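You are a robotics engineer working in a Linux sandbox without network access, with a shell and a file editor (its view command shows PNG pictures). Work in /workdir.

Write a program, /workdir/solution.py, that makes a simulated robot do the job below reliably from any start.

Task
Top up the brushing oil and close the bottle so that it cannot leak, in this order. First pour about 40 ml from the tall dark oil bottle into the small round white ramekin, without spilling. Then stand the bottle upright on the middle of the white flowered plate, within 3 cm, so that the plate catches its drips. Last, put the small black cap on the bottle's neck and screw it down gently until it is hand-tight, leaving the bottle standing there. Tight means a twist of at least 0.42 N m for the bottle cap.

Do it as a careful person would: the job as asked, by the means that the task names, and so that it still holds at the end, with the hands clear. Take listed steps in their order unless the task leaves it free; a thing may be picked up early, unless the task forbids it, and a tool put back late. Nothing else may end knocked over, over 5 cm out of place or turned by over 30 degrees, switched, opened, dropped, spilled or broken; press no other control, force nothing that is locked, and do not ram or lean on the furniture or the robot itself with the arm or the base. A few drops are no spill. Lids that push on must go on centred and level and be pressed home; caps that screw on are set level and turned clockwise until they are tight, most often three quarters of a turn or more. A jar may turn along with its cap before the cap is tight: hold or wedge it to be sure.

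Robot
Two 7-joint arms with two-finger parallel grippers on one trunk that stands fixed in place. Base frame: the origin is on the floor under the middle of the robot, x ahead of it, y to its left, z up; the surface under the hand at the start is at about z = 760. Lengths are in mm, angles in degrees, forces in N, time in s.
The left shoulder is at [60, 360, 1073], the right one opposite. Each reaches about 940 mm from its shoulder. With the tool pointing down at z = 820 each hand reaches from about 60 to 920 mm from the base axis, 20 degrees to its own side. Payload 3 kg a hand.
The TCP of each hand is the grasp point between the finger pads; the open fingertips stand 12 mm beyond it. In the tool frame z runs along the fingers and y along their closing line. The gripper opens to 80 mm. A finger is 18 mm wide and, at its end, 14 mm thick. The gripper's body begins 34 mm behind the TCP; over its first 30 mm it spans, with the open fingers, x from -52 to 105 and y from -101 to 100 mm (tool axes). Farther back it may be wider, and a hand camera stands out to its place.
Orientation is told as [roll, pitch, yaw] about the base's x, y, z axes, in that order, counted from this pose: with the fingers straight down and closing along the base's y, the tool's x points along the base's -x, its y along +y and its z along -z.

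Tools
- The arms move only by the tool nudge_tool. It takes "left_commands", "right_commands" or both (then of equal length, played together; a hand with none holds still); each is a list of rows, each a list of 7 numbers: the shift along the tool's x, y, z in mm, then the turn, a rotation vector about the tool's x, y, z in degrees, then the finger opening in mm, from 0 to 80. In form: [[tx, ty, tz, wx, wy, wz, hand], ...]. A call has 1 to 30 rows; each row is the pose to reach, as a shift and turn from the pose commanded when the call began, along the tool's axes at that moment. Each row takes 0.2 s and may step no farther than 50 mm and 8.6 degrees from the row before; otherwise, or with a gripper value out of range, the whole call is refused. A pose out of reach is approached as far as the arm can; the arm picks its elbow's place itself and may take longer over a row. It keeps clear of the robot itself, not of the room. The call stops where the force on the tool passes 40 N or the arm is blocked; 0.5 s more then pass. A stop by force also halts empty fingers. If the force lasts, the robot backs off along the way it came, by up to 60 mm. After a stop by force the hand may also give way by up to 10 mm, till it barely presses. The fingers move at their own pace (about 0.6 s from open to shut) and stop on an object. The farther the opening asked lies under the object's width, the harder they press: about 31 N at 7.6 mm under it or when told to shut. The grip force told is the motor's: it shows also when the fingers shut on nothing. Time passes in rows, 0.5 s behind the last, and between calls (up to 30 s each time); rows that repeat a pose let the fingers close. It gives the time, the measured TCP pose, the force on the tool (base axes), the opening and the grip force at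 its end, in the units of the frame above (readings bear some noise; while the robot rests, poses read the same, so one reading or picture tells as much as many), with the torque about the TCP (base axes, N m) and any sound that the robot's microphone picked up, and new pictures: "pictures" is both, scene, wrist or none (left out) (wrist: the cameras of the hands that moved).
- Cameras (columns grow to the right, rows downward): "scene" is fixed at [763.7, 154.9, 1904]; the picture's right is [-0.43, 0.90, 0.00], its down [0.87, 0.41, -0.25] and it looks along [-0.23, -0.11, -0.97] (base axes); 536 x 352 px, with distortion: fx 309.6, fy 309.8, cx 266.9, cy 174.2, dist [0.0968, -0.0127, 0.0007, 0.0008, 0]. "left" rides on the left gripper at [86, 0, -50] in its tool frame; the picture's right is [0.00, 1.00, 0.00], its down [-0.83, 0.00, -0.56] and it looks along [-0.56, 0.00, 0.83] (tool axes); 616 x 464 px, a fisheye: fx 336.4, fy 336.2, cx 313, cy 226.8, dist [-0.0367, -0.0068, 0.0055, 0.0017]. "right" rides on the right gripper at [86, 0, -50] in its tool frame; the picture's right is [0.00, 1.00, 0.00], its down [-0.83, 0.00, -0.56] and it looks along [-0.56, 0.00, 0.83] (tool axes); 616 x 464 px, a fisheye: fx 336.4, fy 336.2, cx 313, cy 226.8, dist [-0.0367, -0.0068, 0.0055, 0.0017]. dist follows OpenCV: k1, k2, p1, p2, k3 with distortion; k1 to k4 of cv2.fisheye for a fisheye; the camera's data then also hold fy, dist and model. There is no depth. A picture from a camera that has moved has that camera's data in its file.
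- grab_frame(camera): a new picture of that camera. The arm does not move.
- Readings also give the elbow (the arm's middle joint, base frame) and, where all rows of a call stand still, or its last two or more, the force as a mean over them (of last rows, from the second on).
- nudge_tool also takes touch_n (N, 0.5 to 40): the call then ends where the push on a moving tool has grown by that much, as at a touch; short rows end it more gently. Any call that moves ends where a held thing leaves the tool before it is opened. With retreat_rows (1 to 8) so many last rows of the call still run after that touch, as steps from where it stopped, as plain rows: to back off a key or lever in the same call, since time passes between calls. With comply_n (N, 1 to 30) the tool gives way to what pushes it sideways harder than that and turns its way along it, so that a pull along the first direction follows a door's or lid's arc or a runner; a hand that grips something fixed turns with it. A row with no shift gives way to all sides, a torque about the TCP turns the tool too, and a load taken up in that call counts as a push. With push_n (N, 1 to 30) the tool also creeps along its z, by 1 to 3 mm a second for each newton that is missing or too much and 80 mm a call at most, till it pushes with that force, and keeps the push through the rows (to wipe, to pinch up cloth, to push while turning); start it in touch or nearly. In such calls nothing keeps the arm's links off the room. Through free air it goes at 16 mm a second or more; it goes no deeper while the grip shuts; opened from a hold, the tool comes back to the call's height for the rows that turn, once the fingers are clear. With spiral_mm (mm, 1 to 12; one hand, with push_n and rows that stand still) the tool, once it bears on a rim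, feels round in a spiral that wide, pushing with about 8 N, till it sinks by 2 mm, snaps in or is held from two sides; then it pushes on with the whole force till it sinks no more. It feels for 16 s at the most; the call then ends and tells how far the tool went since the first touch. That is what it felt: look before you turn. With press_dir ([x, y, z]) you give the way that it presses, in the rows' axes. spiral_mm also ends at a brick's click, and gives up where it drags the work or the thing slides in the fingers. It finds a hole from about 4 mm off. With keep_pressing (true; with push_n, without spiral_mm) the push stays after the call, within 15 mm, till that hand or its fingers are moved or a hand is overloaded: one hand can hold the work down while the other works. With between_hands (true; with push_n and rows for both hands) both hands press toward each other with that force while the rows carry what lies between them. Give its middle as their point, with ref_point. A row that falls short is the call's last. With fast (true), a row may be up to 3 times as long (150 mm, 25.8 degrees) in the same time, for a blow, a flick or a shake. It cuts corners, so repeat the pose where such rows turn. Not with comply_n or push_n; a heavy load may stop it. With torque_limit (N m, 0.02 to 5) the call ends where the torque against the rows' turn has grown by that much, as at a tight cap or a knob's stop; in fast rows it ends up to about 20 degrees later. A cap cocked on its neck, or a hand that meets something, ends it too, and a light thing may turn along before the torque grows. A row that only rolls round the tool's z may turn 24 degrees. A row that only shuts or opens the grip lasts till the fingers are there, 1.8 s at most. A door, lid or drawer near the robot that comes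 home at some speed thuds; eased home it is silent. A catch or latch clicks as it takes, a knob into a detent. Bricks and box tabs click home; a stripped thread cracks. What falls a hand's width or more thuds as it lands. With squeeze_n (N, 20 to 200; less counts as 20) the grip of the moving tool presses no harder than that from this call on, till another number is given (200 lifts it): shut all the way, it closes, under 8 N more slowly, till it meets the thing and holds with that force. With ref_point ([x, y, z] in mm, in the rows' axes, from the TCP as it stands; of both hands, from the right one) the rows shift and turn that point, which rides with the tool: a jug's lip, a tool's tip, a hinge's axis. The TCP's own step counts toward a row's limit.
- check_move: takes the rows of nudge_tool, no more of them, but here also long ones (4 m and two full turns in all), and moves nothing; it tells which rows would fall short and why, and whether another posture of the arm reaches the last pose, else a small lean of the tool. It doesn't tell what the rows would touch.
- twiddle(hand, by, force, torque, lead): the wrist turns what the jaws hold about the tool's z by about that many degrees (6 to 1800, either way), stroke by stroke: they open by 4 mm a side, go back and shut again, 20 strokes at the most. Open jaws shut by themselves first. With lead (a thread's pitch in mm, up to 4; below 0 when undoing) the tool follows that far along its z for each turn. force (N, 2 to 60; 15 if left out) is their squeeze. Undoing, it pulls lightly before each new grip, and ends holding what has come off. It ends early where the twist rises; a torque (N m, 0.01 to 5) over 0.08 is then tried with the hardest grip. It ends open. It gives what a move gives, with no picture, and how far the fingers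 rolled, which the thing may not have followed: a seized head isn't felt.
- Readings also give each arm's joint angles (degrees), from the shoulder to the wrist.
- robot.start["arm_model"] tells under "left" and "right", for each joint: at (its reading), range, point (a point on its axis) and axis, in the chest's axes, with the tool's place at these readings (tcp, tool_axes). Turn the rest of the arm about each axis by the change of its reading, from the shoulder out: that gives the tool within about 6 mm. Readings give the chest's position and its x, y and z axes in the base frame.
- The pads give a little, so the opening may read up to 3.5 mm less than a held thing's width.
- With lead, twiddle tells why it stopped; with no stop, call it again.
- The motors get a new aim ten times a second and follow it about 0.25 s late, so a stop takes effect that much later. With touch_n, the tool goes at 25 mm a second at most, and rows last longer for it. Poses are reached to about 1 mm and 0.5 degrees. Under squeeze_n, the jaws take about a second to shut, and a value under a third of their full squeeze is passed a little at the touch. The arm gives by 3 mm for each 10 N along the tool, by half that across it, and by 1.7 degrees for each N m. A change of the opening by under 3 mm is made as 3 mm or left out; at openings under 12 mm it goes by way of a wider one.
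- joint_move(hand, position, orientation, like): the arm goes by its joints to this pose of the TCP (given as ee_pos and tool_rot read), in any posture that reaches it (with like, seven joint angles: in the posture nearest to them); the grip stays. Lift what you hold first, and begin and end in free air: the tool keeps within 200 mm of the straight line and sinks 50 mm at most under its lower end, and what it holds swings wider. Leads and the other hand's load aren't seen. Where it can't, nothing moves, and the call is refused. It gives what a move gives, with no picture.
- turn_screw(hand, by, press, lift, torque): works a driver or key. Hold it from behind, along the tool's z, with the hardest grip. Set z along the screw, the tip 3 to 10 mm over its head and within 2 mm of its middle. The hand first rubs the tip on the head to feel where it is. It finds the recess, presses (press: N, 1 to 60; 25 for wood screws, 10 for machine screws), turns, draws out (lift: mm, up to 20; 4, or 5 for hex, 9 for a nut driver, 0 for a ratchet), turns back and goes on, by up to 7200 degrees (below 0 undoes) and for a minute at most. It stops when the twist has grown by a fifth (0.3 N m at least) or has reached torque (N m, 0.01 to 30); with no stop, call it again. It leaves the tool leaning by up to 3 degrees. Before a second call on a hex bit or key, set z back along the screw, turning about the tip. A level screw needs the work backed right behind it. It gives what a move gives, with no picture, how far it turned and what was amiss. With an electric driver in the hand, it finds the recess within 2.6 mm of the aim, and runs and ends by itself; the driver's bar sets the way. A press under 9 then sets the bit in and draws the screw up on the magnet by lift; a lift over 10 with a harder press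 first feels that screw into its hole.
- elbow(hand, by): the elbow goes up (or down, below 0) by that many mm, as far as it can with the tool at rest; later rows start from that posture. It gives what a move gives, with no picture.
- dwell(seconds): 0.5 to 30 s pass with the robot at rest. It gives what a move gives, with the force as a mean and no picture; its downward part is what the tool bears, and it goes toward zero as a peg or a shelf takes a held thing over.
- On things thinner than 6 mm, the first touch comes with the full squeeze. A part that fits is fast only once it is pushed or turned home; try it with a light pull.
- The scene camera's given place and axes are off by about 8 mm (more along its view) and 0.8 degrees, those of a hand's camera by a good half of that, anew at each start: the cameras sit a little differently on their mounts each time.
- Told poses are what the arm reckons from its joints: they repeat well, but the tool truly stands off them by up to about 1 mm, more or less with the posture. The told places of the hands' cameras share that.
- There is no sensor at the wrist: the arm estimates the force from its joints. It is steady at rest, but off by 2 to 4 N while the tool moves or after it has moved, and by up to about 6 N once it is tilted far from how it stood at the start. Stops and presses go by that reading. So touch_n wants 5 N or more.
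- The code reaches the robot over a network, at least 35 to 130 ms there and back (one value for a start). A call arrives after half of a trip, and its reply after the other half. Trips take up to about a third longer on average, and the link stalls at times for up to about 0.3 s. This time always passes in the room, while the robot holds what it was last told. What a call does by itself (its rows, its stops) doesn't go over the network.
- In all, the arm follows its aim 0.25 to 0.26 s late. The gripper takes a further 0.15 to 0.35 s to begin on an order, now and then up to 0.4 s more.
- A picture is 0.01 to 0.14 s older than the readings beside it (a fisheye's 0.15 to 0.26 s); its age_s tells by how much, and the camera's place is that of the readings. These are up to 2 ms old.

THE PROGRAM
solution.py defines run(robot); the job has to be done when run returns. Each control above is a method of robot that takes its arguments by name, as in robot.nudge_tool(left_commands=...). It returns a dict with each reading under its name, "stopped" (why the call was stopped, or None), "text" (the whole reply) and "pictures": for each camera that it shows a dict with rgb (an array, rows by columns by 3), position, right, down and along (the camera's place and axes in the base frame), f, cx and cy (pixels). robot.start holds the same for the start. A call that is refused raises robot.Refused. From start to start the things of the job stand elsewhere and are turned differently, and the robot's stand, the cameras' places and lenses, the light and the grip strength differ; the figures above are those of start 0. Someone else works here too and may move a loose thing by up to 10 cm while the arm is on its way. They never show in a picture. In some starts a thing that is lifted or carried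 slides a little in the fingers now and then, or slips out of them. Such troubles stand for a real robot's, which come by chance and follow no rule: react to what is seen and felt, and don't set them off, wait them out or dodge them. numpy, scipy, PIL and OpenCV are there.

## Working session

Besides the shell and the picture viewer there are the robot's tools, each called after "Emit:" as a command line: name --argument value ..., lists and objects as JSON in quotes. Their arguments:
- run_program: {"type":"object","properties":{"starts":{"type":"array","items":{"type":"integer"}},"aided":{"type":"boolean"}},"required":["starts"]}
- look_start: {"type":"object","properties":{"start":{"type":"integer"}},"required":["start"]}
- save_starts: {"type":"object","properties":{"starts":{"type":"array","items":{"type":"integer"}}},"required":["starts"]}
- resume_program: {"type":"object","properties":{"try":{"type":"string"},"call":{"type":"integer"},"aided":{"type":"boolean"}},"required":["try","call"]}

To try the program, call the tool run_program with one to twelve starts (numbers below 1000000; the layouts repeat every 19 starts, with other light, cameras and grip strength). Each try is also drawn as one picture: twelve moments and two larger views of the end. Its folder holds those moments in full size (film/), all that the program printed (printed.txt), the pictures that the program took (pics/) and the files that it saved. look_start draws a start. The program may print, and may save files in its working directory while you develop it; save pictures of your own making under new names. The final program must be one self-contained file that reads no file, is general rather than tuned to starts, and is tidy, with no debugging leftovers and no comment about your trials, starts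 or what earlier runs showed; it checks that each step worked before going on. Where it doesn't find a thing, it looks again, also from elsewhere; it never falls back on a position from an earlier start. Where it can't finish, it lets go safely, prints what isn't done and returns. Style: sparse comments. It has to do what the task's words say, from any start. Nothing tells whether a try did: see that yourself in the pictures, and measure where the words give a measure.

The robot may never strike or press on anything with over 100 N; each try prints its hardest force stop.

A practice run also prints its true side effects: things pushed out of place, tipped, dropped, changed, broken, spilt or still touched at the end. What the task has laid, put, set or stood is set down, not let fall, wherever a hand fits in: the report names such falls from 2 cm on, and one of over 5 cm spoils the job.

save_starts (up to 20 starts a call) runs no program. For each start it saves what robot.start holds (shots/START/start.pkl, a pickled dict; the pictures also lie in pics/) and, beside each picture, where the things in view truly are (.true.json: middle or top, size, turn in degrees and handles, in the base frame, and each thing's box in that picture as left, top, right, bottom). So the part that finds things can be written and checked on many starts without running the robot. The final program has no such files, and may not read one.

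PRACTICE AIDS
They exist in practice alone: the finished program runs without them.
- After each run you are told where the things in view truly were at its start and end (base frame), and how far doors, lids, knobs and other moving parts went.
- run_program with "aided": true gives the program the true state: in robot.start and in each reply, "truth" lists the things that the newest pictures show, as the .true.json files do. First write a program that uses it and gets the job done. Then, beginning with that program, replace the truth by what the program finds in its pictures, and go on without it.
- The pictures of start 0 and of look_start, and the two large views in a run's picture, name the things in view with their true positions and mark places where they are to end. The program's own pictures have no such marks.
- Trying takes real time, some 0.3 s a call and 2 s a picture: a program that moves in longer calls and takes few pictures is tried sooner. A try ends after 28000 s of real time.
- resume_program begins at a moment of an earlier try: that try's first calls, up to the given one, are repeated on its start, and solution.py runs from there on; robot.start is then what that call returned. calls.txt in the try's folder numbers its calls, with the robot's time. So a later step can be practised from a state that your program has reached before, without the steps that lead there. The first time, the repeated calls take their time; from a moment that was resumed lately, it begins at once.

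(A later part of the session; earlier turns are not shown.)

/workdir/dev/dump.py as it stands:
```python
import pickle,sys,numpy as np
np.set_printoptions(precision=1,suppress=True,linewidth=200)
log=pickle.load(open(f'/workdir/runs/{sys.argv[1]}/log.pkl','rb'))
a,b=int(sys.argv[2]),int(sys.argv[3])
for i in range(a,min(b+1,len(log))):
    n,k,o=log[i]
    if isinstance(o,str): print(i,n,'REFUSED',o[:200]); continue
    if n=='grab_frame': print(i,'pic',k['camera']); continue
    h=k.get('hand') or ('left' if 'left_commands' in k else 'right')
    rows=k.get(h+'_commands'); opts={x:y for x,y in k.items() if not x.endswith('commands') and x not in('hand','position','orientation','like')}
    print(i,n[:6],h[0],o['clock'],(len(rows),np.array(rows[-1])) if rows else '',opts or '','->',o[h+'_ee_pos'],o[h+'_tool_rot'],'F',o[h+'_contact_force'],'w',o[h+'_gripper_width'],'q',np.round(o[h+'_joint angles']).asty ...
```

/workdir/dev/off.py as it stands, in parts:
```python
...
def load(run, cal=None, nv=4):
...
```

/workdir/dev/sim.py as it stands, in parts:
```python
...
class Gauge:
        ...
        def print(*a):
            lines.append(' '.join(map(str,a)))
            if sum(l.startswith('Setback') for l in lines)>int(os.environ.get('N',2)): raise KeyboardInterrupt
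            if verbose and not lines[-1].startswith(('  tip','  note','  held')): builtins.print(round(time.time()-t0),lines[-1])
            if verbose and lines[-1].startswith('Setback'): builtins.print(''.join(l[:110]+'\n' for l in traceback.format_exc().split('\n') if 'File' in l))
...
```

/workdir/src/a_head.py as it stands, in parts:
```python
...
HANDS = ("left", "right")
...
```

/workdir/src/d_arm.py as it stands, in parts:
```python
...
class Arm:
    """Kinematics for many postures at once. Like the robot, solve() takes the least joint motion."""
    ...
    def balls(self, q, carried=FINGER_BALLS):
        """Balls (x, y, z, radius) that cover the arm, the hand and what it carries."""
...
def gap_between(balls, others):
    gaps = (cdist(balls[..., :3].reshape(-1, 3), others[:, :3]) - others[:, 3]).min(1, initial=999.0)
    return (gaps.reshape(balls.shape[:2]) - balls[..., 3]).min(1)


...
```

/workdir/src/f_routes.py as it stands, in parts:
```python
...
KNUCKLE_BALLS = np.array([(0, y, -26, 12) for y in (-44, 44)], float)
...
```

```bash
cd /workdir; for s in 59 64 71; do echo == $s; sed -n '/The bottle stands/,$p' runs/024_start$s/debug.txt | grep -v "note bottle\|hollow\|note plate" | cut -c1-190; done; python3 - <<'EOF'
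import pickle
log=pickle.load(open('/workdir/runs/024_start59/log.pkl','rb'))
for i,(n,k,o) in enumerate(log):
    if isinstance(o,dict) and 'limit' in (o.get('stopped') or ''): print(i,n,o['stopped'])
EOF
```

```text
== 59
[151] The bottle stands 3 mm from the plate's middle.
[161]   note cap (array([800.7,  79.3]), 1.0, 65)
[165]   cap plan left 1.76 [ 0.   0.  15.8] [800.7  79.3 960.   80.    0.    0. ] [541.9 250.8 760.   80.    0.    0. ] [0. 0. 1.]
[166]   note cap (array([799.8,  79. ]), 1.0, 64)
[168]   note cap (array([799.9,  80. ]), 1.0, 68)
[170]   note cap (array([800.2,  80.3]), 1.0, 68)
[172]   plan 2 1 1.19 [541.9 250.8 760.   80.    0.    0. ]
[174]   set down cap stopped in row 12 (left hand): the force on the tool passed its limit at 40 N (the reading [542.5 251.8 759.7]
[179]   note cap (array([547.8, 250. ]), 0.98, 63)
[179]   steady option right -44.77565448179848 0.08 0.45 2.05
[179]   steady option left 45.22434551820152 0.1 0.57 1000.1
[179]   grasp right 188.0 [606.3   6.1 918.  -44.8   0.    0. ] 0.08
[207]   cap plan left 2.03 [ 0.   0.  15.8] [ 547.8  250.   960.  -140.     0.     0. ] [ 609.1    9.4 1061.  -100.     0.     0. ] [0. 0. 1.]
[208]   note cap (array([549.4, 251.7]), 1.0, 66)
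[210]   note cap (array([549.6, 251.8]), 1.0, 68)
[212]   note cap (array([549.3, 251.3]), 1.0, 68)
[214]   plan 2 2 1.14 [ 609.1    9.4 1061.   -80.     0.     0. ]
[217]   seat 0.06678650258095331 0.06678650258095331 [-0.3  1.   0.1] [-0.2 -0.4  0.1]
[218]   plan 2 1 0.73 [ 609.1    9.4 1061.  -100.     0.     0. ]
[221]   first False 99.79942969969953 [-3.2  1.2  6.1]
[222]   twiddle the twist at the wrist rose to the torque asked for 361.79942969969954 [ 608.6   10.1 1073.2]
[223] The cap is tight at 0.60 N m after 362 degrees.
[228] The bottle stands 3 mm from the plate's middle.
[238] Done.
== 64
[158] The bottle stands 3 mm from the plate's middle.
[170]   note cap (array([849. , 128.6]), 1.0, 64)
[170]   steady option right -44.8773392665031 0.08 1.06 3.27
[170]   steady option right 135.1226607334969 0.08 1.06 3.18
[170]   grasp right 188.0 [530.    5.3 918.  135.1   0.    0. ] 0.08
[196]   cap plan left 3.03 [ 0.   0.  16.5] [849.  128.6 960.  -40.    0.    0. ] [ 532.5    8.4 1061.  -100.     0.     0. ] [0. 0. 1.]
[197]   note cap (array([849.7, 129.2]), 1.0, 65)
[199]   note cap (array([850.5, 128.3]), 1.0, 68)
[201]   note cap (array([850.6, 128.3]), 1.0, 67)
[203] Setback in the step 'screw the cap on': there is no free way for the left hand.
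[205]   set down cap stopped in row 4 (left hand): the force on the tool changed by as much as was asked; the c [851.5 128.2 760.1]
[221]   note cap (array([849.3, 128.9]), 1.0, 66)
[221]   steady option right -44.5 0.08 1.06 3.46
[221]   steady option right 135.5 0.08 1.06 3.33
[221]   grasp right 188.0 [532.5   8.4 918.  135.5   0.    0. ] 0.08
[246]   cap plan left 3.16 [ 0.   0.  16.5] [849.3 128.9 960.  -40.    0.    0. ] [ 533.2    8.8 1061.  -100.     0.     0. ] [0. 0. 1.]
[247]   note cap (array([850.4, 127.5]), 1.0, 64)
[249]   note cap (array([850.3, 127.9]), 1.0, 68)
[251]   note cap (array([850.1, 128. ]), 1.0, 69)
[253]   plan 2 2 2.47 [ 533.2    8.8 1061.   -40.     0.     0. ]
[256]   seat -0.7998994763534029 -0.7998994763534029 [ 0.  -1.5 -1.1] [-0.3  0.2 -0.8]
[257]   plan 2 1 0.74 [ 533.2    8.8 1061.  -100.     0.     0. ]
[260]   first stopped in row 13 (left hand): the torque grew by the amount asked; the commanded pose is now the measured one 52.70010569910093 [-1.   2.4 -0.3]
[261]   twiddle the twist at the wrist rose to the torque asked for 353.70010569910096 [ 533.3   10.3 1071.8]
[262] The cap is tight at 0.60 N m after 354 degrees.
[267] The bottle stands 4 mm from the plate's middle.
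[274] Done.
== 71
[136] The bottle stands 1 mm from the plate's middle.
[144]   note cap (array([798.5,  80.4]), 1.0, 64)
[144]   steady option right 165.2059402565436 0.07 0.89 2.04
[144]   grasp right 188.0 [329.9 -29.7 918.  165.2   0.    0. ] 0.07
[172]   cap plan left 1.91 [ 0.   0.  17.2] [ 798.5   80.4  960.  -140.     0.     0. ] [ 330.5  -26.2 1061.  -240.     0.     0. ] [0. 0. 1.]
[173]   note cap (array([799.1,  81.8]), 1.0, 63)
[175]   note cap (array([799.7,  82.1]), 1.0, 66)
[177]   note cap (array([799.8,  82. ]), 1.0, 68)
[179]   plan 2 2 1.45 [ 330.5  -26.2 1061.  -240.     0.     0. ]
[180] Setback in the step 'screw the cap on': the cap slipped from the fingers.
[196]   note cap (array([860.8, 110.4]), 1.0, 68)
[201]   cap plan left 2.52 [ 0.  0. 17.] [860.8 110.4 960.    0.    0.    0. ] [ 520.    0. 1200.   75.   90.  -75.] [-0. -0. -1.]
[202]   note cap (array([862.2, 110.1]), 1.0, 65)
[204]   note cap (array([862.4, 109.4]), 1.0, 70)
[206]   note cap (array([862.1, 109.4]), 1.0, 69)
[208]   plan 2 1 0.91 [ 520.    0. 1200.   75.   90.  -75.]
[210]   hand over (np.float64(1.55), array([ 524.5,   18.2, 1224. , -104.9,   89.9,  -14.9]), array([579.2, -29.1, 760. , -39.8,   0. ,   0. ]))
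[221]   plan 2 1 1.38 [579.2 -29.1 760.  -39.8   0.    0. ]
[224]   set down cap stopped in row 13 (right hand): the force on the tool changed by as much as was asked; the [580.5 -28.5 758.6]
[230]   note cap (array([579.7, -28.4]), 0.98, 64)
[230]   steady option right 165.199849087845 0.06 0.46 1000.06
[230]   steady option left -104.800150912155 0.16 0.47 1.42
[230]   grasp left 188.0 [ 330.5  -26.2  918.  -104.8    0.     0. ] 0.16
[259]   cap plan right 1.22 [ 0.   0.  15.8] [579.7 -28.4 960.  140.    0.    0. ] [ 331.9  -26.8 1061.    20.     0.     0. ] [0. 0. 1.]
[260]   note cap (array([579., -31.]), 1.0, 67)
[262]   note cap (array([579.2, -30.3]), 1.0, 68)
[264]   note cap (array([579.4, -30.5]), 1.0, 67)
[266]   plan 2 2 0.99 [ 331.9  -26.8 1061.    80.     0.     0. ]
[270]   seat 10.566760220063998 0.36697349278711044 [-1.9 -0.9  6.4] [1.5 0.2 0.4]
[271]   plan 2 1 0.81 [ 331.9  -26.8 1061.    20.     0.     0. ]
[274]   first False 99.99938703303295 [ 0.8 -1.3  7.5]
[275]   twiddle the twist at the wrist rose to the torque asked for 485.9993870330329 [ 331.7  -27.  1069.2]
[276] The cap is tight at 0.60 N m after 486 degrees.
[288] The bottle stands 1 mm from the plate's middle.
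[297] Done.
174 nudge_tool stopped in row 12 (left hand): the force on the tool passed its limit at 40 N (the readings are from after the stop); the commanded pose is now the measured one
```

```bash
cd /workdir && export OMP_NUM_THREADS=1 OPENBLAS_NUM_THREADS=1 && python3 dev/dump.py 024_start64 256 262 | cut -c1-200; python3 dev/dump.py 024_start59 173 175 | cut -c1-200; python3 - <<'EOF'
exec(open('dev/rep.py').read())
log=pickle.load(open('/workdir/runs/024_start64/log.pkl','rb'))
arms={h:Arm(log[0][2],h) for h in HANDS}
for i in range(255,263):
    o=log[i][2]; A=arms['left'].balls(o['left_joint angles'],KNUCKLE_BALLS); B=arms['right'].balls(o['right_joint angles'])[0]
    print(i,o['left_torque'],o['right_torque'],o['right_contact_force'],gap_between(A,B).round(),[(t['centre'],t['tilt'],t['yaw']) for t in o['truth'] if 'bottle' in t['name']])
print(log[261][2]['text'][:700]); print([t for t in log[261][2]['truth'] if 'cap' in t['name']])
log=pickle.load(open('/workdir/runs/024_start71/log.pkl','rb'))
for i in range(269,278):
    o=log[i][2]; print(i,log[i][0],o['right_torque'],[(t['centre'],t['tilt'],t['yaw']) for t in o['truth'] if 'bottle' in t['name']])
EOF
```

```text
256 nudge_ l 327.2 (18, array([ 8. , -0. , 24.7,  0. ,  0. ,  0. ,  0. ])) {'touch_n': 6} -> [532.9, 9.0, 1076.7] [0.0, -18.2, -39.8] F [-1.2, -0.6, -0.5] w 32.3 q [ 18  -1  18 125   2  38  -5] stoppe
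257 nudge_ l 328.9 (4, array([ 0.,  0.,  0.,  0.,  0.,  0., 54.]))  -> [532.9, 8.9, 1076.7] [0.1, -18.1, -39.8] F [-1.2, -0.5, -0.6] w 54.4 q [ 18  -1  18 125   2  38  -5] 
258 nudge_ l 332.2 (13, array([ -0.2,   0. ,   0.8,  -6.3,  17.5, -39.5,  54. ]))  -> [533.8, 8.8, 1075.9] [-0.1, 0.1, -0.2] F [-1.2, 0.5, -0.9] w 54.4 q [ 21   7  16 109  -2  64  38] 
259 nudge_ l 333.9 (4, array([0., 0., 0., 0., 0., 0., 0.]))  -> [533.8, 9.0, 1075.8] [-0.1, 0.2, -0.2] F [-1.0, 0.7, -0.9] w 33.0 q [ 21   7  16 109  -2  64  38] 
260 nudge_ l 338.3 (23, array([  0.,   0.,   0.,   0.,   0., 100.,   0.])) {'push_n': 6, 'torque_limit': 0.35} -> [533.2, 8.2, 1075.4] [0.0, 0.0, -52.9] F [-1.0, 2.4, -0.3] w 33.0 q [ 18   8  19 109  
261 twiddl l 366.3  {'by': 540, 'force': 25, 'torque': np.float64(0.6), 'lead': 3.6} -> [533.3, 10.3, 1071.8] [0.0, -0.1, -136.3] F [-0.6, 1.0, -0.7] w 50.7 q [ 14   8  24 110  -3  64 -98] the twist a
262 nudge_ l 367.7 (4, array([ 0.,  0.,  0.,  0.,  0.,  0., 54.]))  -> [533.3, 10.3, 1071.8] [0.0, -0.1, -136.3] F [-0.6, 0.9, -0.7] w 54.4 q [ 14   8  24 110  -3  64 -98] 
173 nudge_ l 218.2 (27, array([-117.,  284.,  -45.,   -0.,   -0.,   -0.,    0.]))  -> [542.2, 252.2, 801.0] [0.1, 10.0, 79.6] F [0.1, 0.0, 0.9] w 32.6 q [  3  22   9 137  18  22  74] 
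174 nudge_ l 221.1 (15, array([-6.5, -0.1, 36.6,  0. ,  0. ,  0. ,  0. ])) {'touch_n': 6} -> [542.5, 251.8, 775.5] [0.1, 10.0, 79.6] F [0.0, -0.8, 0.9] w 32.6 q [  3  26   9 136  19  19  73] stopped i
175 nudge_ l 222.9 (4, array([ 0.,  0.,  0.,  0.,  0.,  0., 54.]))  -> [542.5, 251.8, 775.4] [0.1, 10.0, 79.6] F [0.0, -0.8, 0.8] w 53.8 q [  3  26   9 136  19  19  73] 
255 [0.07, -0.08, 0.0] [0.02, 0.04, 0.28] [1.9, 1.9, -2.3] [66.] [([532.0, 10.0, 918.0], 0, 45.0), ([533.0, 9.0, 1091.0], 0, -90.0)]
256 [0.02, -0.08, 0.24] [-0.03, 0.07, 0.23] [2.3, 1.9, -2.1] [55.] [([533.0, 10.0, 918.0], 0, 45.0), ([533.0, 10.0, 1070.0], 0, -90.0)]
257 [-0.03, -0.04, 0.21] [0.01, 0.05, 0.26] [2.0, 1.8, -1.9] [55.] [([533.0, 10.0, 918.0], 0, 45.0), ([533.0, 10.0, 1070.0], 0, -90.0)]
258 [-0.05, 0.03, -0.23] [0.01, 0.08, 0.25] [1.5, 2.0, -1.8] [25.] [([533.0, 10.0, 918.0], 0, 45.0), ([533.0, 10.0, 1070.0], 0, -90.0)]
259 [-0.03, 0.05, -0.24] [-0.04, 0.06, 0.3] [1.9, 1.5, -1.2] [25.] [([533.0, 10.0, 918.0], 0, 45.0), ([533.0, 10.0, 1070.0], 0, -90.0)]
260 [-0.25, 0.04, -0.12] [-0.05, 0.08, 0.25] [2.0, 1.2, -1.5] [39.] [([533.0, 9.0, 918.0], 0, 45.0), ([533.0, 9.0, 1069.0], 0, -143.0)]
261 [-0.1, 0.18, -0.08] [0.09, 0.27, 0.32] [2.6, 1.2, -1.3] [8.] [([533.0, 9.0, 918.0], 0, 46.0), ([533.0, 9.0, 1066.0], 0, -83.0)]
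262 [-0.09, 0.18, -0.08] [0.04, 0.22, 0.31] [2.6, 1.2, -1.2] [8.] [([533.0, 9.0, 918.0], 0, 46.0), ([533.0, 9.0, 1066.0], 0, -83.0)]
clock: 366.3
left_ee_pos: [533.3, 10.3, 1071.8]
left_tool_rot: [0.0, -0.1, -136.3]
left_contact_force: [-0.6, 1.0, -0.7]
left_mean force: [-0.57, 0.93, -0.72]
left_torque: [-0.1, 0.18, -0.08]
left_gripper_width: 50.7
left_grasp_force: 0.0
left_joint angles: [13.5, 7.6, 24.0, 109.6, -3.3, 63.5, -97.5]
left_elbow: [165.1, 300.0, 1376.1]
right_ee_pos: [535.4, 6.4, 953.4]
right_tool_rot: [-166.9, 90.0, 148.7]
right_contact_force: [2.6, 1.2, -1.3]
right_mean force: [2.41, 1.2, -1.24]
right_torque: [0.09, 0.27, 0.32]
right_gripper_width: 58.1
right_grasp_force: 31.0
right_joint angles: [0.9, 47.4, 21.0, 91.2, 58.1, 100.3, 44.6]
right_elbow: [344.1, -326.1, 1230.0]
chest position: [-0.0, 0.0, 1073.
[{'name': 'bottle cap', 'centre': [533.0, 9.0, 1066.0], 'size': [34.0, 33.0, 18.0], 'yaw': -83.0, 'tilt': 0, 'foot_top_z': [1057.0, 1075.0]}]
269 nudge_tool [0.19, 0.25, 0.21] [([332.0, -27.0, 918.0], 0, -15.0), ([332.0, -25.0, 1080.0], 1, 9.0)]
270 nudge_tool [0.27, 0.19, 0.03] [([333.0, -26.0, 918.0], 0, -14.0), ([334.0, -25.0, 1070.0], 1, 9.0)]
271 nudge_tool [0.11, 0.15, 0.04] [([332.0, -27.0, 918.0], 0, -15.0), ([332.0, -26.0, 1070.0], 0, 9.0)]
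272 nudge_tool [0.1, -0.03, 0.11] [([332.0, -27.0, 918.0], 0, -15.0), ([332.0, -26.0, 1070.0], 0, 9.0)]
273 nudge_tool [0.02, -0.02, 0.11] [([332.0, -27.0, 918.0], 0, -15.0), ([332.0, -26.0, 1070.0], 0, 9.0)]
274 nudge_tool [0.09, 0.12, 0.13] [([332.0, -27.0, 918.0], 0, -15.0), ([332.0, -27.0, 1069.0], 0, -91.0)]
275 twiddle [0.04, 0.07, 0.06] [([332.0, -27.0, 918.0], 0, -15.0), ([332.0, -27.0, 1066.0], 0, 15.0)]
276 nudge_tool [0.05, 0.06, 0.06] [([332.0, -27.0, 918.0], 0, -15.0), ([332.0, -27.0, 1066.0], 0, 15.0)]
277 nudge_tool [0.13, 0.08, 0.05] [([332.0, -27.0, 918.0], 0, -15.0), ([332.0, -27.0, 1066.0], 0, 15.0)]
```

```bash
cd /workdir && wc -l src/*.py && cat dev/build.sh && cat dev/ed.py && ls bak dev
```

```text
  107 src/a_head.py
  178 src/b_view.py
  214 src/c_find.py
  142 src/d_arm.py
  248 src/e_rig.py
  143 src/f_routes.py
  728 src/g_job.py
 1760 total
cd /workdir; cat src/*.py > solution.py; [ "$1" = final ] || cat dev/logger.py >> solution.py; python3 -m py_compile solution.py && wc -l solution.py

def sub(f,a,b,n=1):
    s=open(f).read(); assert s.count(a)>=1,(f,a); assert n==0 or s.count(a)==n,(f,a,s.count(a)); open(f,'w').write(s.replace(a,b))
def between(f,a,b,new):
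    s=open(f).read(); i=s.index(a); j=s.index(b,i) if b else len(s); open(f,'w').write(s[:i]+new+s[j:])
A,B,C,D,E,F,G=['src/'+n for n in 'a_head.py b_view.py c_find.py d_arm.py e_rig.py f_routes.py g_job.py'.split()]
bak:
src_0540
src_0700
src_0725
src_0810
src_0830
src_0920

dev:
build.sh
dump.py
e1.py
e10.py
e11.py
e2.py
e3.py
e30.py
e31.py
e32.py
e4.py
e5.py
e6.py
e7.py
e8.py
e9.py
ed.py
fake.py
kin0.py
lib0.py
logger.py
mont.py
off.py
prep.py
rep.py
short.sh
sim.py
t1.py
t10.py
t11.py
t12.py
t13.py
t14.py
t14b.py
t15.py
t16.py
t2.py
t20.py
t21.py
t22.py
t23.py
t24.py
t25.py
t26.py
t27.py
t28.py
t29.py
t3.py
t30.py
t31.py
t32.py
t33.py
t34.py
t35.py
t36.py
t37.py
t38.py
t39.py
t4.py
t5.py
t6.py
t7.py
t8.py
t9.py
```

```bash
cd /workdir && sed -n 1,420p src/g_job.py
```

```text
# ---------------------------------------------------------------- the job

PORTION_ML = 40.0
TIGHT_NM = 0.6
THREAD_LEAD, LEAST_TURN = 3.6, 160.0
BOTTLE_WIDTH, CAP_WIDTH, CAP_OPENING = 58.0, 32.5, 54.0
TOURS = {"left": [((520, 200, 1220), 0, 25), ((740, 270, 1200), -85, 5), ((520, 300, 1170), -35, -15)],
         "right": [((440, -330, 1220), 0, 25), ((700, -380, 1200), 75, 5), ((430, -430, 1150), 40, -15)]}
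FITTERS = {"plate": fit_round(PLATE), "ramekin": fit_round(RIM), "cap": fit_cap}
FINDERS = {"bottle": find_bottle, "plate": find_plate, "ramekin": find_ramekin, "cap": find_cap}


class Gauge:
    """Reads what was added to the ramekin off its far wall, from a camera that stands still."""

    RADIUS, HEIGHTS = 38.0, np.arange(4, 40, 0.2)

    def __init__(self, view, ramekin):
        angles = bearing(ramekin - view.place) + np.arange(-46, 47, 2.0)
        self.wall = ring(ramekin, self.RADIUS, angles)[:, None] + self.HEIGHTS[:, None] * UP
        self.level = self.HEIGHTS[np.argmax(np.median(self._rises(view), axis=0) * (self.HEIGHTS < 33))]
        self.zero = self._level(view)

    def _rises(self, view):
        blue = view.look_up(cv2.GaussianBlur(view.rgb[..., 2], (0, 0), 0.7), self.wall)[0]
        return ndimage.gaussian_filter1d(np.log(blue + 20), 3, axis=1, order=1)

    def _level(self, view):
        rises = self._rises(view) * (abs(self.HEIGHTS - self.level - 1) < 4.5)
        levels = np.sort(np.interp([peak(rise) for rise in rises], range(len(self.HEIGHTS)), self.HEIGHTS))
        self.level = levels[len(levels) // 4:-len(levels) // 4].mean()
        return self.level

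    def added(self, view):
        return (self._level(view) - self.zero) * np.pi * self.RADIUS ** 2 / 1000


class Job:
    def __init__(self, robot):
        self.rig = Rig(robot)
        self.places, self.origins, self.holds, self.gauges = {}, {}, {}, {}
        self.rig.clutter = Clutter(self.rig.first_views.values(), self.places)
        self.bottle_yaw, self.cap_top, self.poured, self.screwed = 0.0, UP, 0.0, 0.0
        self.surveyed = self.cap_barred = self.capped = self.tight = False
        self.carrier, self.capper, self.state, self.lookout = "right", None, None, None

    @property
    def helper(self):
        return OTHER[self.carrier]

    def steps_left(self):
        steps = [("look over the table", self.survey, self.surveyed),
                 ("pour the oil", self.pour, self.poured > PORTION_ML - 4),
                 ("stand the bottle on the plate", self.stand_on_plate, self.off_centre() < 20),
                 ("screw the cap on", self.close_bottle, self.tight)]
        return [(name, step) for name, step, done in steps if not done]

    def off_centre(self):
        known = {"bottle", "plate"} <= self.places.keys()
        return norm((self.places["bottle"] - self.places["plate"])[:2]) if known else np.inf

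    # Looking

    def survey(self):
        rig = self.rig
        seen = {hand: [rig.first_views[hand]] for hand in HANDS}
        for hand in HANDS:
            for p, yaw, pitch in TOURS[hand]:
                rig.glide(hand, [(np.array(p, float), downward(yaw, pitch))], step=45, swing=8, rest=3)
                seen[hand].append(rig.look(hand))
        views = seen["left"] + seen["right"]
        corners = {hand: agreed_corners(seen[hand]) for hand in HANDS}
        fits = []
        for _ in range(3):
            fit_mounts(rig.mounts, corners, [fit for fit in fits if fit])
            fits = [self.note(name, FINDERS[name](views)) for name in ("bottle", "plate", "ramekin")]
        self.note("cap", find_cap(views))
        self.note("mill", find_mill(views, self.places.get("bottle", np.zeros(3))))
        rig.clutter, self.surveyed = Clutter(views, self.places), True
        if {"bottle", "plate", "cap"} <= self.places.keys():
            self.free_cap()

    def note(self, name, fit):
        if fit and name == "cap":
            axis, view = fit.R[:, 2], min((edges[0] for edges in fit.edges), key=lambda view: norm(view.place - fit.p))
            upturned = axis @ self.cap_top < -0.3 or axis[2] > 0.9 and looks_hollow(view, fit.p)
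            self.cap_top = -axis if upturned else axis
            self.stands(name, fit.p + CAP_HEIGHT / 2 * axis, fit.R)
        elif fit:
            self.stands(name, fit.p, fit.R)
        print("  note", name, fit and (fit.x, round(fit.support, 2), fit.count))
        return fit

    def stands(self, name, p, R):
        on_plate = name in ("bottle", "cap") and "plate" in self.places and norm((p - self.places["plate"])[:2]) < 70
        self.places[name] = at_height(p, TABLE + PLATE_FLOOR * on_plate)
        if name == "bottle":
            self.bottle_yaw = bearing(R[:, 0])

    def refind(self, name, views):
        """Looks for a thing where it was, then round there."""
        p = self.places[name]
        if name == "bottle":
            fit = Fit(BOTTLE, views, standing(p[2], self.bottle_yaw), p[:2], [20, 20])
        else:
            fit = FITTERS[name](views, p)
        if fit.support < 0.75 or fit.count < 25:
            found = FINDERS[name](views, around(p, 130))
            if fit.support < 0.6 or fit.count < 25 or found and found.support > fit.support + 0.1:
                fit = found
        return self.note(name, fit)

    def search(self, name):
        """Looks the table over patch by patch, nearest to the thing's last place first."""
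        patches = np.array([(x, y, TABLE) for x in (780, 400) for y in (150, -100, -350)])
        for patch in patches[np.argsort(norm(patches - self.places.get(name, patches[0])))]:
            with suppress(Unfinished):
                lookouts = Lookouts(self.rig, self.helper, ring(patch, 170, range(0, 360, 45)), (20, 40), (430, 560))
                self.watch(lookouts, from_aside(self.rig.random.uniform(0, 360), 0))
                if self.note(name, FINDERS[name]([self.rig.look(self.helper)], around(patch, 260))):
                    return
        raise Unfinished(f"the {name} was not found")

    def know(self, *names):
        for name in names:
            if name not in self.places:
                self.search(name)

    def balls(self, hand):
        return self.rig.balls(hand, self.holds.get(hand, STEADY).balls)

    def swept(self, path):
        hold = self.holds.get(self.carrier, at_bottle(140, shape=BOTTLE_BALLS))
        return self.balls(self.carrier)[None] if path is None else self.rig.arms[self.carrier].balls(path, hold.balls)

    def make_way(self, path):
        self.rig.park(self.helper, self.balls(self.carrier), self.swept(path).reshape(-1, 4))

    def watch(self, lookouts, liking=np.zeros_like, path=None):
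        """Brings the helper to its best lookout, out of the way of the carrier's coming path."""
        self.lookout = lookouts, liking, path
        self.rig.settle(self.helper, lookouts.q, lookouts.costs(self.swept(path), liking), self.balls(self.carrier))

    def watch_bottle(self, foot, heading, path=None):
        axis = foot + np.arange(0, BOTTLE_HEIGHT + BOTTLE_LIFT, 30.0)[:, None] * UP
        points = np.r_[axis, ring(foot, 100, range(0, 360, 45))]
        self.watch(Lookouts(self.rig, self.helper, points, (45, 58), (400, 480)), from_aside(heading, 90), path)

    def views(self, first=None):
        """The helper's picture and, as long as more are asked for, pictures from two other sides."""
        yield (view := first or self.rig.look(self.helper))
        for _ in range(2):
            self.lookout[0].shun(view.place)
            self.watch(*self.lookout)
            yield (view := self.rig.look(self.helper))

    def observe(self, measure, view=None):
        return next(filter(None, map(measure, self.views(view))), None)

    def has_moved(self, name, slack, view=None):
        before = self.places[name]
        if not self.observe(lambda view: self.refind(name, [view]), view):
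            self.search(name)
            return True
        return norm(self.places[name] - before) > slack

    # Holding and letting go

    def holding(self, hand):
        width = self.rig.width(hand)
        return -5 < width - BOTTLE_WIDTH < 12 if hand == self.carrier else abs(width - CAP_WIDTH) < 3.5

    def lift_off(self, name, hand, hold):
        self.holds[hand], self.origins[name] = hold, self.places.pop(name)

    def release(self, hand):
        self.rig.grip(hand, 80 if hand == self.carrier else CAP_OPENING)
        self.holds.pop(hand, None)

    def set_down(self, name, hand, lowest=TABLE - 12):
        """Lowers what the hand holds until it bears on something, and lets go."""
        rig, hold = self.rig, self.holds[hand]
        foot, force = (MIDDLE, 9) if name == "bottle" else (0, 6)
        if self.holding(hand):
            height = hold.thing(*rig.pose(hand))[0][2] - foot - lowest
            stopped = rig.shift(hand, -height * UP, step=2.5, rest=0, touch_n=force)
            print("  set down", name, stopped and stopped[:90], hold.thing(*rig.pose(hand))[0])
        self.stands(name, *hold.thing(*rig.pose(hand)))
        self.release(hand)

    def put_back(self, name, hand):
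        rig, hold, origin = self.rig, self.holds[hand], self.origins[name]
        state = hold.state(*rig.pose(hand))
        spots, routes = ((origin, self.places["plate"]), bottle_over) if name == "bottle" else ((origin,), cap_onto)
        over = not state[4] and any(norm((state[:3] - spot)[:2]) < 25 for spot in spots)
        if self.holding(hand) and not over:
            plan = self.plan_from(hand, state, [Leg(routes(origin), hold, others=self.balls(OTHER[hand]))])
            rig.carry(hand, hold, plan.routes[0][:3], step=22, swing=4.5)
        if self.holding(hand) and name == "cap":
            rig.shift(hand, min(TABLE + 70 - rig.pose(hand)[0][2], 0) * UP)
        self.set_down(name, hand)

    def withdraw(self, hand):
        """Takes an empty hand out from among the things."""
        p, R = self.rig.aims[hand]
        if abs(R[2, 2]) < 0.3 and norm((p - self.places.get("bottle", p))[:2]) < 60:
            self.rig.glide(hand, [(p + up * UP - back * toward(bearing(R[:, 2])), R) for up, back in WAY_OUT], step=20)
        elif self.rig.clutter.gap(np.r_[p, 0][None, None])[0] < 60:
            self.rig.shift(hand, 90 * UP, step=20)

    def let_go(self):
        """Puts down whatever is held, and takes both hands out from among the things."""
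        for name, hand in (("cap", self.helper), ("bottle", self.carrier)):
            for _ in range(3):
                with suppress(Unfinished):
                    if hand in self.holds and name not in self.places:
                        self.put_back(name, hand)
                    if not self.rig.openings[hand]:
                        self.release(hand)
                    self.withdraw(hand)
                    break
                with suppress(Unfinished):
                    self.rig.park(OTHER[hand], self.balls(hand))
        if self.holds:
            raise Unfinished("what is held could not be put down")

    def plan_from(self, hand, state, legs):
        """Plans the first two legs, with an eye to as many of the later ones as can be had."""
        for count in range(max(len(legs), 2), 1, -1):
            if plan := self.rig.plan(hand, [(0.0, self.rig.joints(hand), state)], legs[:count]):
                print("  plan", count, len(legs), round(plan.cost, 2), plan.routes[0][-1])
                return plan
        raise Unfinished(f"there is no free way for the {hand} hand")

    # Taking the bottle

    def plate_legs(self, _hand, hold):
        return standing_legs(self.places["plate"] + PLATE_FLOOR * UP, hold)

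    def gauge_lookouts(self, hand):
        ramekin = self.places["ramekin"]
        points = np.r_[ring(ramekin + 20 * UP, Gauge.RADIUS, range(0, 360, 20)), ring(ramekin + 110 * UP, 80, range(0, 360, 60))]
        if hand not in self.gauges or norm(self.gauges[hand].points[0] - points[0]) > 10:
            self.gauges[hand] = Lookouts(self.rig, hand, points, (40, 52), (210, 260, 320))
        return self.gauges[hand]

    def pour_legs(self, hand, hold):
        def watchable(path):
            swept = self.rig.arms[hand].balls(path[-5::2], hold.balls)
            azimuth = bearing(swept[-1, -1] - swept[-1, -2])
            return self.gauge_lookouts(OTHER[hand]).costs(swept, from_aside(azimuth, 105)).min(initial=HOPELESS)

        return [Leg(to_ramekin(self.rig.clutter), hold, ["bottle"], judge=watchable),
                Leg(tilt_back(self.rig.clutter), hold, ["bottle"]), *self.plate_legs(hand, hold)]

    def grasps(self, holds, later_legs):
        """Ways to take the bottle, as (hand, hold, plan), best first; squarely on two faces if that can be had."""
        rig, options = self.rig, []
        for skew in (0, 13, -13, 24, -24):
            for hand, (hold, price), quarter in itertools.product(HANDS, holds, range(0, 360, 90)):
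                way = approach(upright(self.places["bottle"] + MIDDLE * UP, wrap(self.bottle_yaw + quarter + skew)))
                if abs(wrap(way[0][3] - bearing(way[0][:3] - rig.arms[hand].shoulder))) < 135:
                    legs = [Leg(lambda _: [(way, price)], hold, ["bottle"]), *later_legs(hand, hold)]
                    if plan := rig.plan(hand, rig.starts(hand, way[:1], hold, 200), legs):
                        options.append((hand, hold, plan))
            if options:
                return sorted(options, key=lambda option: option[2].cost)
        raise Unfinished("no hand can get at the bottle")

    def take_bottle(self, choose_grasp, grasp=None):
        rig = self.rig
        for _ in range(5):
            self.let_go()
            (hand, hold, plan), grasp = grasp or choose_grasp(), None
            if hand == self.helper:
                self.make_way(None)
            self.carrier, planned, yaw = hand, plan.routes[0][-1], self.bottle_yaw
            print("  grasp", hand, hold.offset[2] + MIDDLE, planned, round(plan.cost, 2))
            self.watch_bottle(self.places["bottle"], planned[3], np.concatenate(plan.paths[:2]))
            rig.reach(hand, plan.paths[0][:1], self.balls(self.helper))
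            behind = [plan.routes[0][0]]
            for step in range(1, 6):
                fit = self.refind("bottle", [rig.look(h) for h in (HANDS if step < 5 else [self.helper])])
                state = upright(self.places["bottle"] + MIDDLE * UP, planned[3] + wrap(self.bottle_yaw - yaw, 90))
                if not fit or norm((state - planned)[:2]) > 9 or abs((state - planned)[3]) > 12:
                    break
                if step < 5:
                    behind.append(approach(state)[step])
                    rig.carry(hand, hold, behind[-1:], step=20, opening=80)
            else:
                rig.grip(hand, 0)
                if self.holding(hand):
                    self.holds[hand], self.state = hold, behind[-1]
                    middle, axes = hold.thing(*rig.pose(hand))
                    return self.stands("bottle", middle + axes[:, 0] * ((state[:3] - middle) @ axes[:, 0]), axes)
                self.release(hand)
            rig.carry(hand, hold, behind[::-1])
            self.size_up_bottle()
        raise Unfinished("the bottle could not be gripped")

    def size_up_bottle(self):
        """Finds the bottle anew; how it is turned shows only from several sides."""
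        self.has_moved("bottle", 0)
        self.watch_bottle(self.places["bottle"], self.bottle_yaw)
        fit = fit_bottle([self.rig.look(self.carrier), *self.views()], self.places["bottle"])
        self.note("bottle", fit.support > 0.5 and fit)

    def pick_up_bottle(self, later_legs):
        def legs(hand, hold):
            return [Leg(single((BOTTLE_LIFT, 0)), hold, ["bottle"]), *later_legs(hand, Hold(hold.offset, hold.R, BOTTLE_BALLS))]

        self.know("bottle", "ramekin", "plate")
        for _ in range(5):
            self.take_bottle(lambda: self.grasps(CARRY_HOLDS, legs)[0])
            hand, hold, standing_state = self.carrier, self.holds[self.carrier], self.state
            self.lift_off("bottle", hand, Hold(hold.offset, hold.R, BOTTLE_BALLS))
            with suppress(Halted):
                for height in (35, BOTTLE_LIFT):
                    self.move_bottle([raised(standing_state, height)], step=15)
                    if not self.check_bottle():
                        break
                else:
                    return
            self.let_go()
            self.has_moved("bottle", 0)
        raise Unfinished("the bottle kept slipping")

    def move_bottle(self, route, step=22, rest=2):
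        self.rig.carry(self.carrier, self.holds[self.carrier], route, step=step, swing=4.5, rest=rest)
        self.state = np.array(route[-1])

    def check_bottle(self, view=None):
        """Takes in how far the bottle has slid and swung in the fingers, and tells whether it is held well."""
        hand = self.carrier
        pose, hold = self.rig.pose(hand), self.holds[hand]
        axes, height = hold.thing(*pose)[1], hold.offset[2] + MIDDLE

        def place(x):
            swung = axes @ turn("y", x[3])
            return pose[0] + swung @ [x[1], x[2], -x[0]], swung @ turn("z", x[4])

        def measure(view):
            fits = []
            for slid in range(0, 70, 14):
                fits.append(Fit(BOTTLE, [view], place, [height + slid, 4, 0, 0, 0], [15, 5, 1.5, 4, 3], (12, 6, 3, 2)))
                if fits[-1].support > 0.85:
                    break
            fit = max(fits, key=lambda fit: fit.support)
            print("  held", fit.x, [round(f.support, 2) for f in fits], fit.count)
            return fit if fit.support > 0.5 and fit.count > 40 else None

        fit = self.holding(hand) and self.observe(measure, view)
        if not fit:
            return False
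        hold = self.holds[hand] = hold.refitted(*pose, fit.p + MIDDLE * fit.R[:, 2], fit.R @ turn("z", -fit.x[4]))
        return fit.x[0] < 158 and abs(np.degrees(np.arcsin(-hold.R[2, 2])) - 6) < 6

    # Pouring

    def pour(self):
        for _ in range(8):
            if self.poured > PORTION_ML - 4:
                return print(f"Poured {self.poured:.0f} ml.")
            if self.carrier not in self.holds:
                self.pick_up_bottle(self.pour_legs)
            plan = self.plan_from(self.carrier, self.state, self.pour_legs(self.carrier, self.holds[self.carrier]))
            azimuth, _, spin = plan.routes[0][-1][3:]
            self.make_way(plan.paths[0])
            self.move_bottle(plan.routes[0][:3])
            self.watch(self.gauge_lookouts(self.helper), from_aside(azimuth, 105), plan.paths[1][::-1])
            if self.has_moved("ramekin", 6):
                continue
            states = pour_states(self.rig.clutter, azimuth, spin)
            try:
                self.move_bottle(states[:1])
                self.check_bottle()
                if not self.has_moved("ramekin", 6):
                    self.trickle(states)
            finally:
                self.move_bottle([*states[POUR_TILTS < self.state[4]][::-1], above_ramekin(states)])
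        raise Unfinished(f"only {self.poured:.0f} ml were poured")

    def trickle(self, states):
        """Tips the bottle bit by bit, going by the rise of the oil. Ends early if the ramekin moves."""
        rig, ramekin, before = self.rig, self.places["ramekin"], self.poured
        gauge = Gauge(rig.look(self.helper), ramekin)

        def tip(tilt, rest=0):
            self.move_bottle([[np.interp(tilt, POUR_TILTS, column) for column in states.T]], rest=rest)
            view = rig.look(self.helper)
            rim = Fit(RIM, [view], standing(TABLE), ramekin[:2], [10, 10], (5, 3))
            in_place = rim.support > 0.45 and norm(rim.p - ramekin) < 2
            if in_place:
                self.poured = before + gauge.added(view)
            print("  tip", round(tilt, 2), rig.now["clock"], round(self.poured, 1), round(gauge.level, 2), round(rim.support, 2))
            return in_place

        tilt, readings = POUR_TILTS[0] + 2, []
        while tip(tilt):
            readings.append((rig.now["clock"], self.poured))
            (then, earlier), missing = readings[-3:][0], PORTION_ML - self.poured
            flow = (self.poured - earlier) / max(rig.now["clock"] - then, 1.0)
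            if missing < 1.2 + 0.6 * flow:
                tip(tilt - 7, rest=10)
                return
            if self.poured - before < 1.5:
                tilt += np.interp(tilt, [72, 84], [1.8, 0.55])
            else:
                tilt += np.clip(0.12 * (np.clip(missing / 4, 2, 4) - flow), -0.5, 0.25)
            if tilt > POUR_TILTS[-1] or not self.holding(self.carrier):
                raise Unfinished(f"the bottle gave only {self.poured:.0f} ml")

    # Standing the bottle on the plate

    def bring_to_plate(self):
        for _ in range(6):
            plan = self.plan_from(self.carrier, self.state, self.plate_legs(self.carrier, self.holds[self.carrier]))
            above = plan.routes[0][-1]
            self.make_way(plan.paths[0])
            self.move_bottle(plan.routes[0])
```

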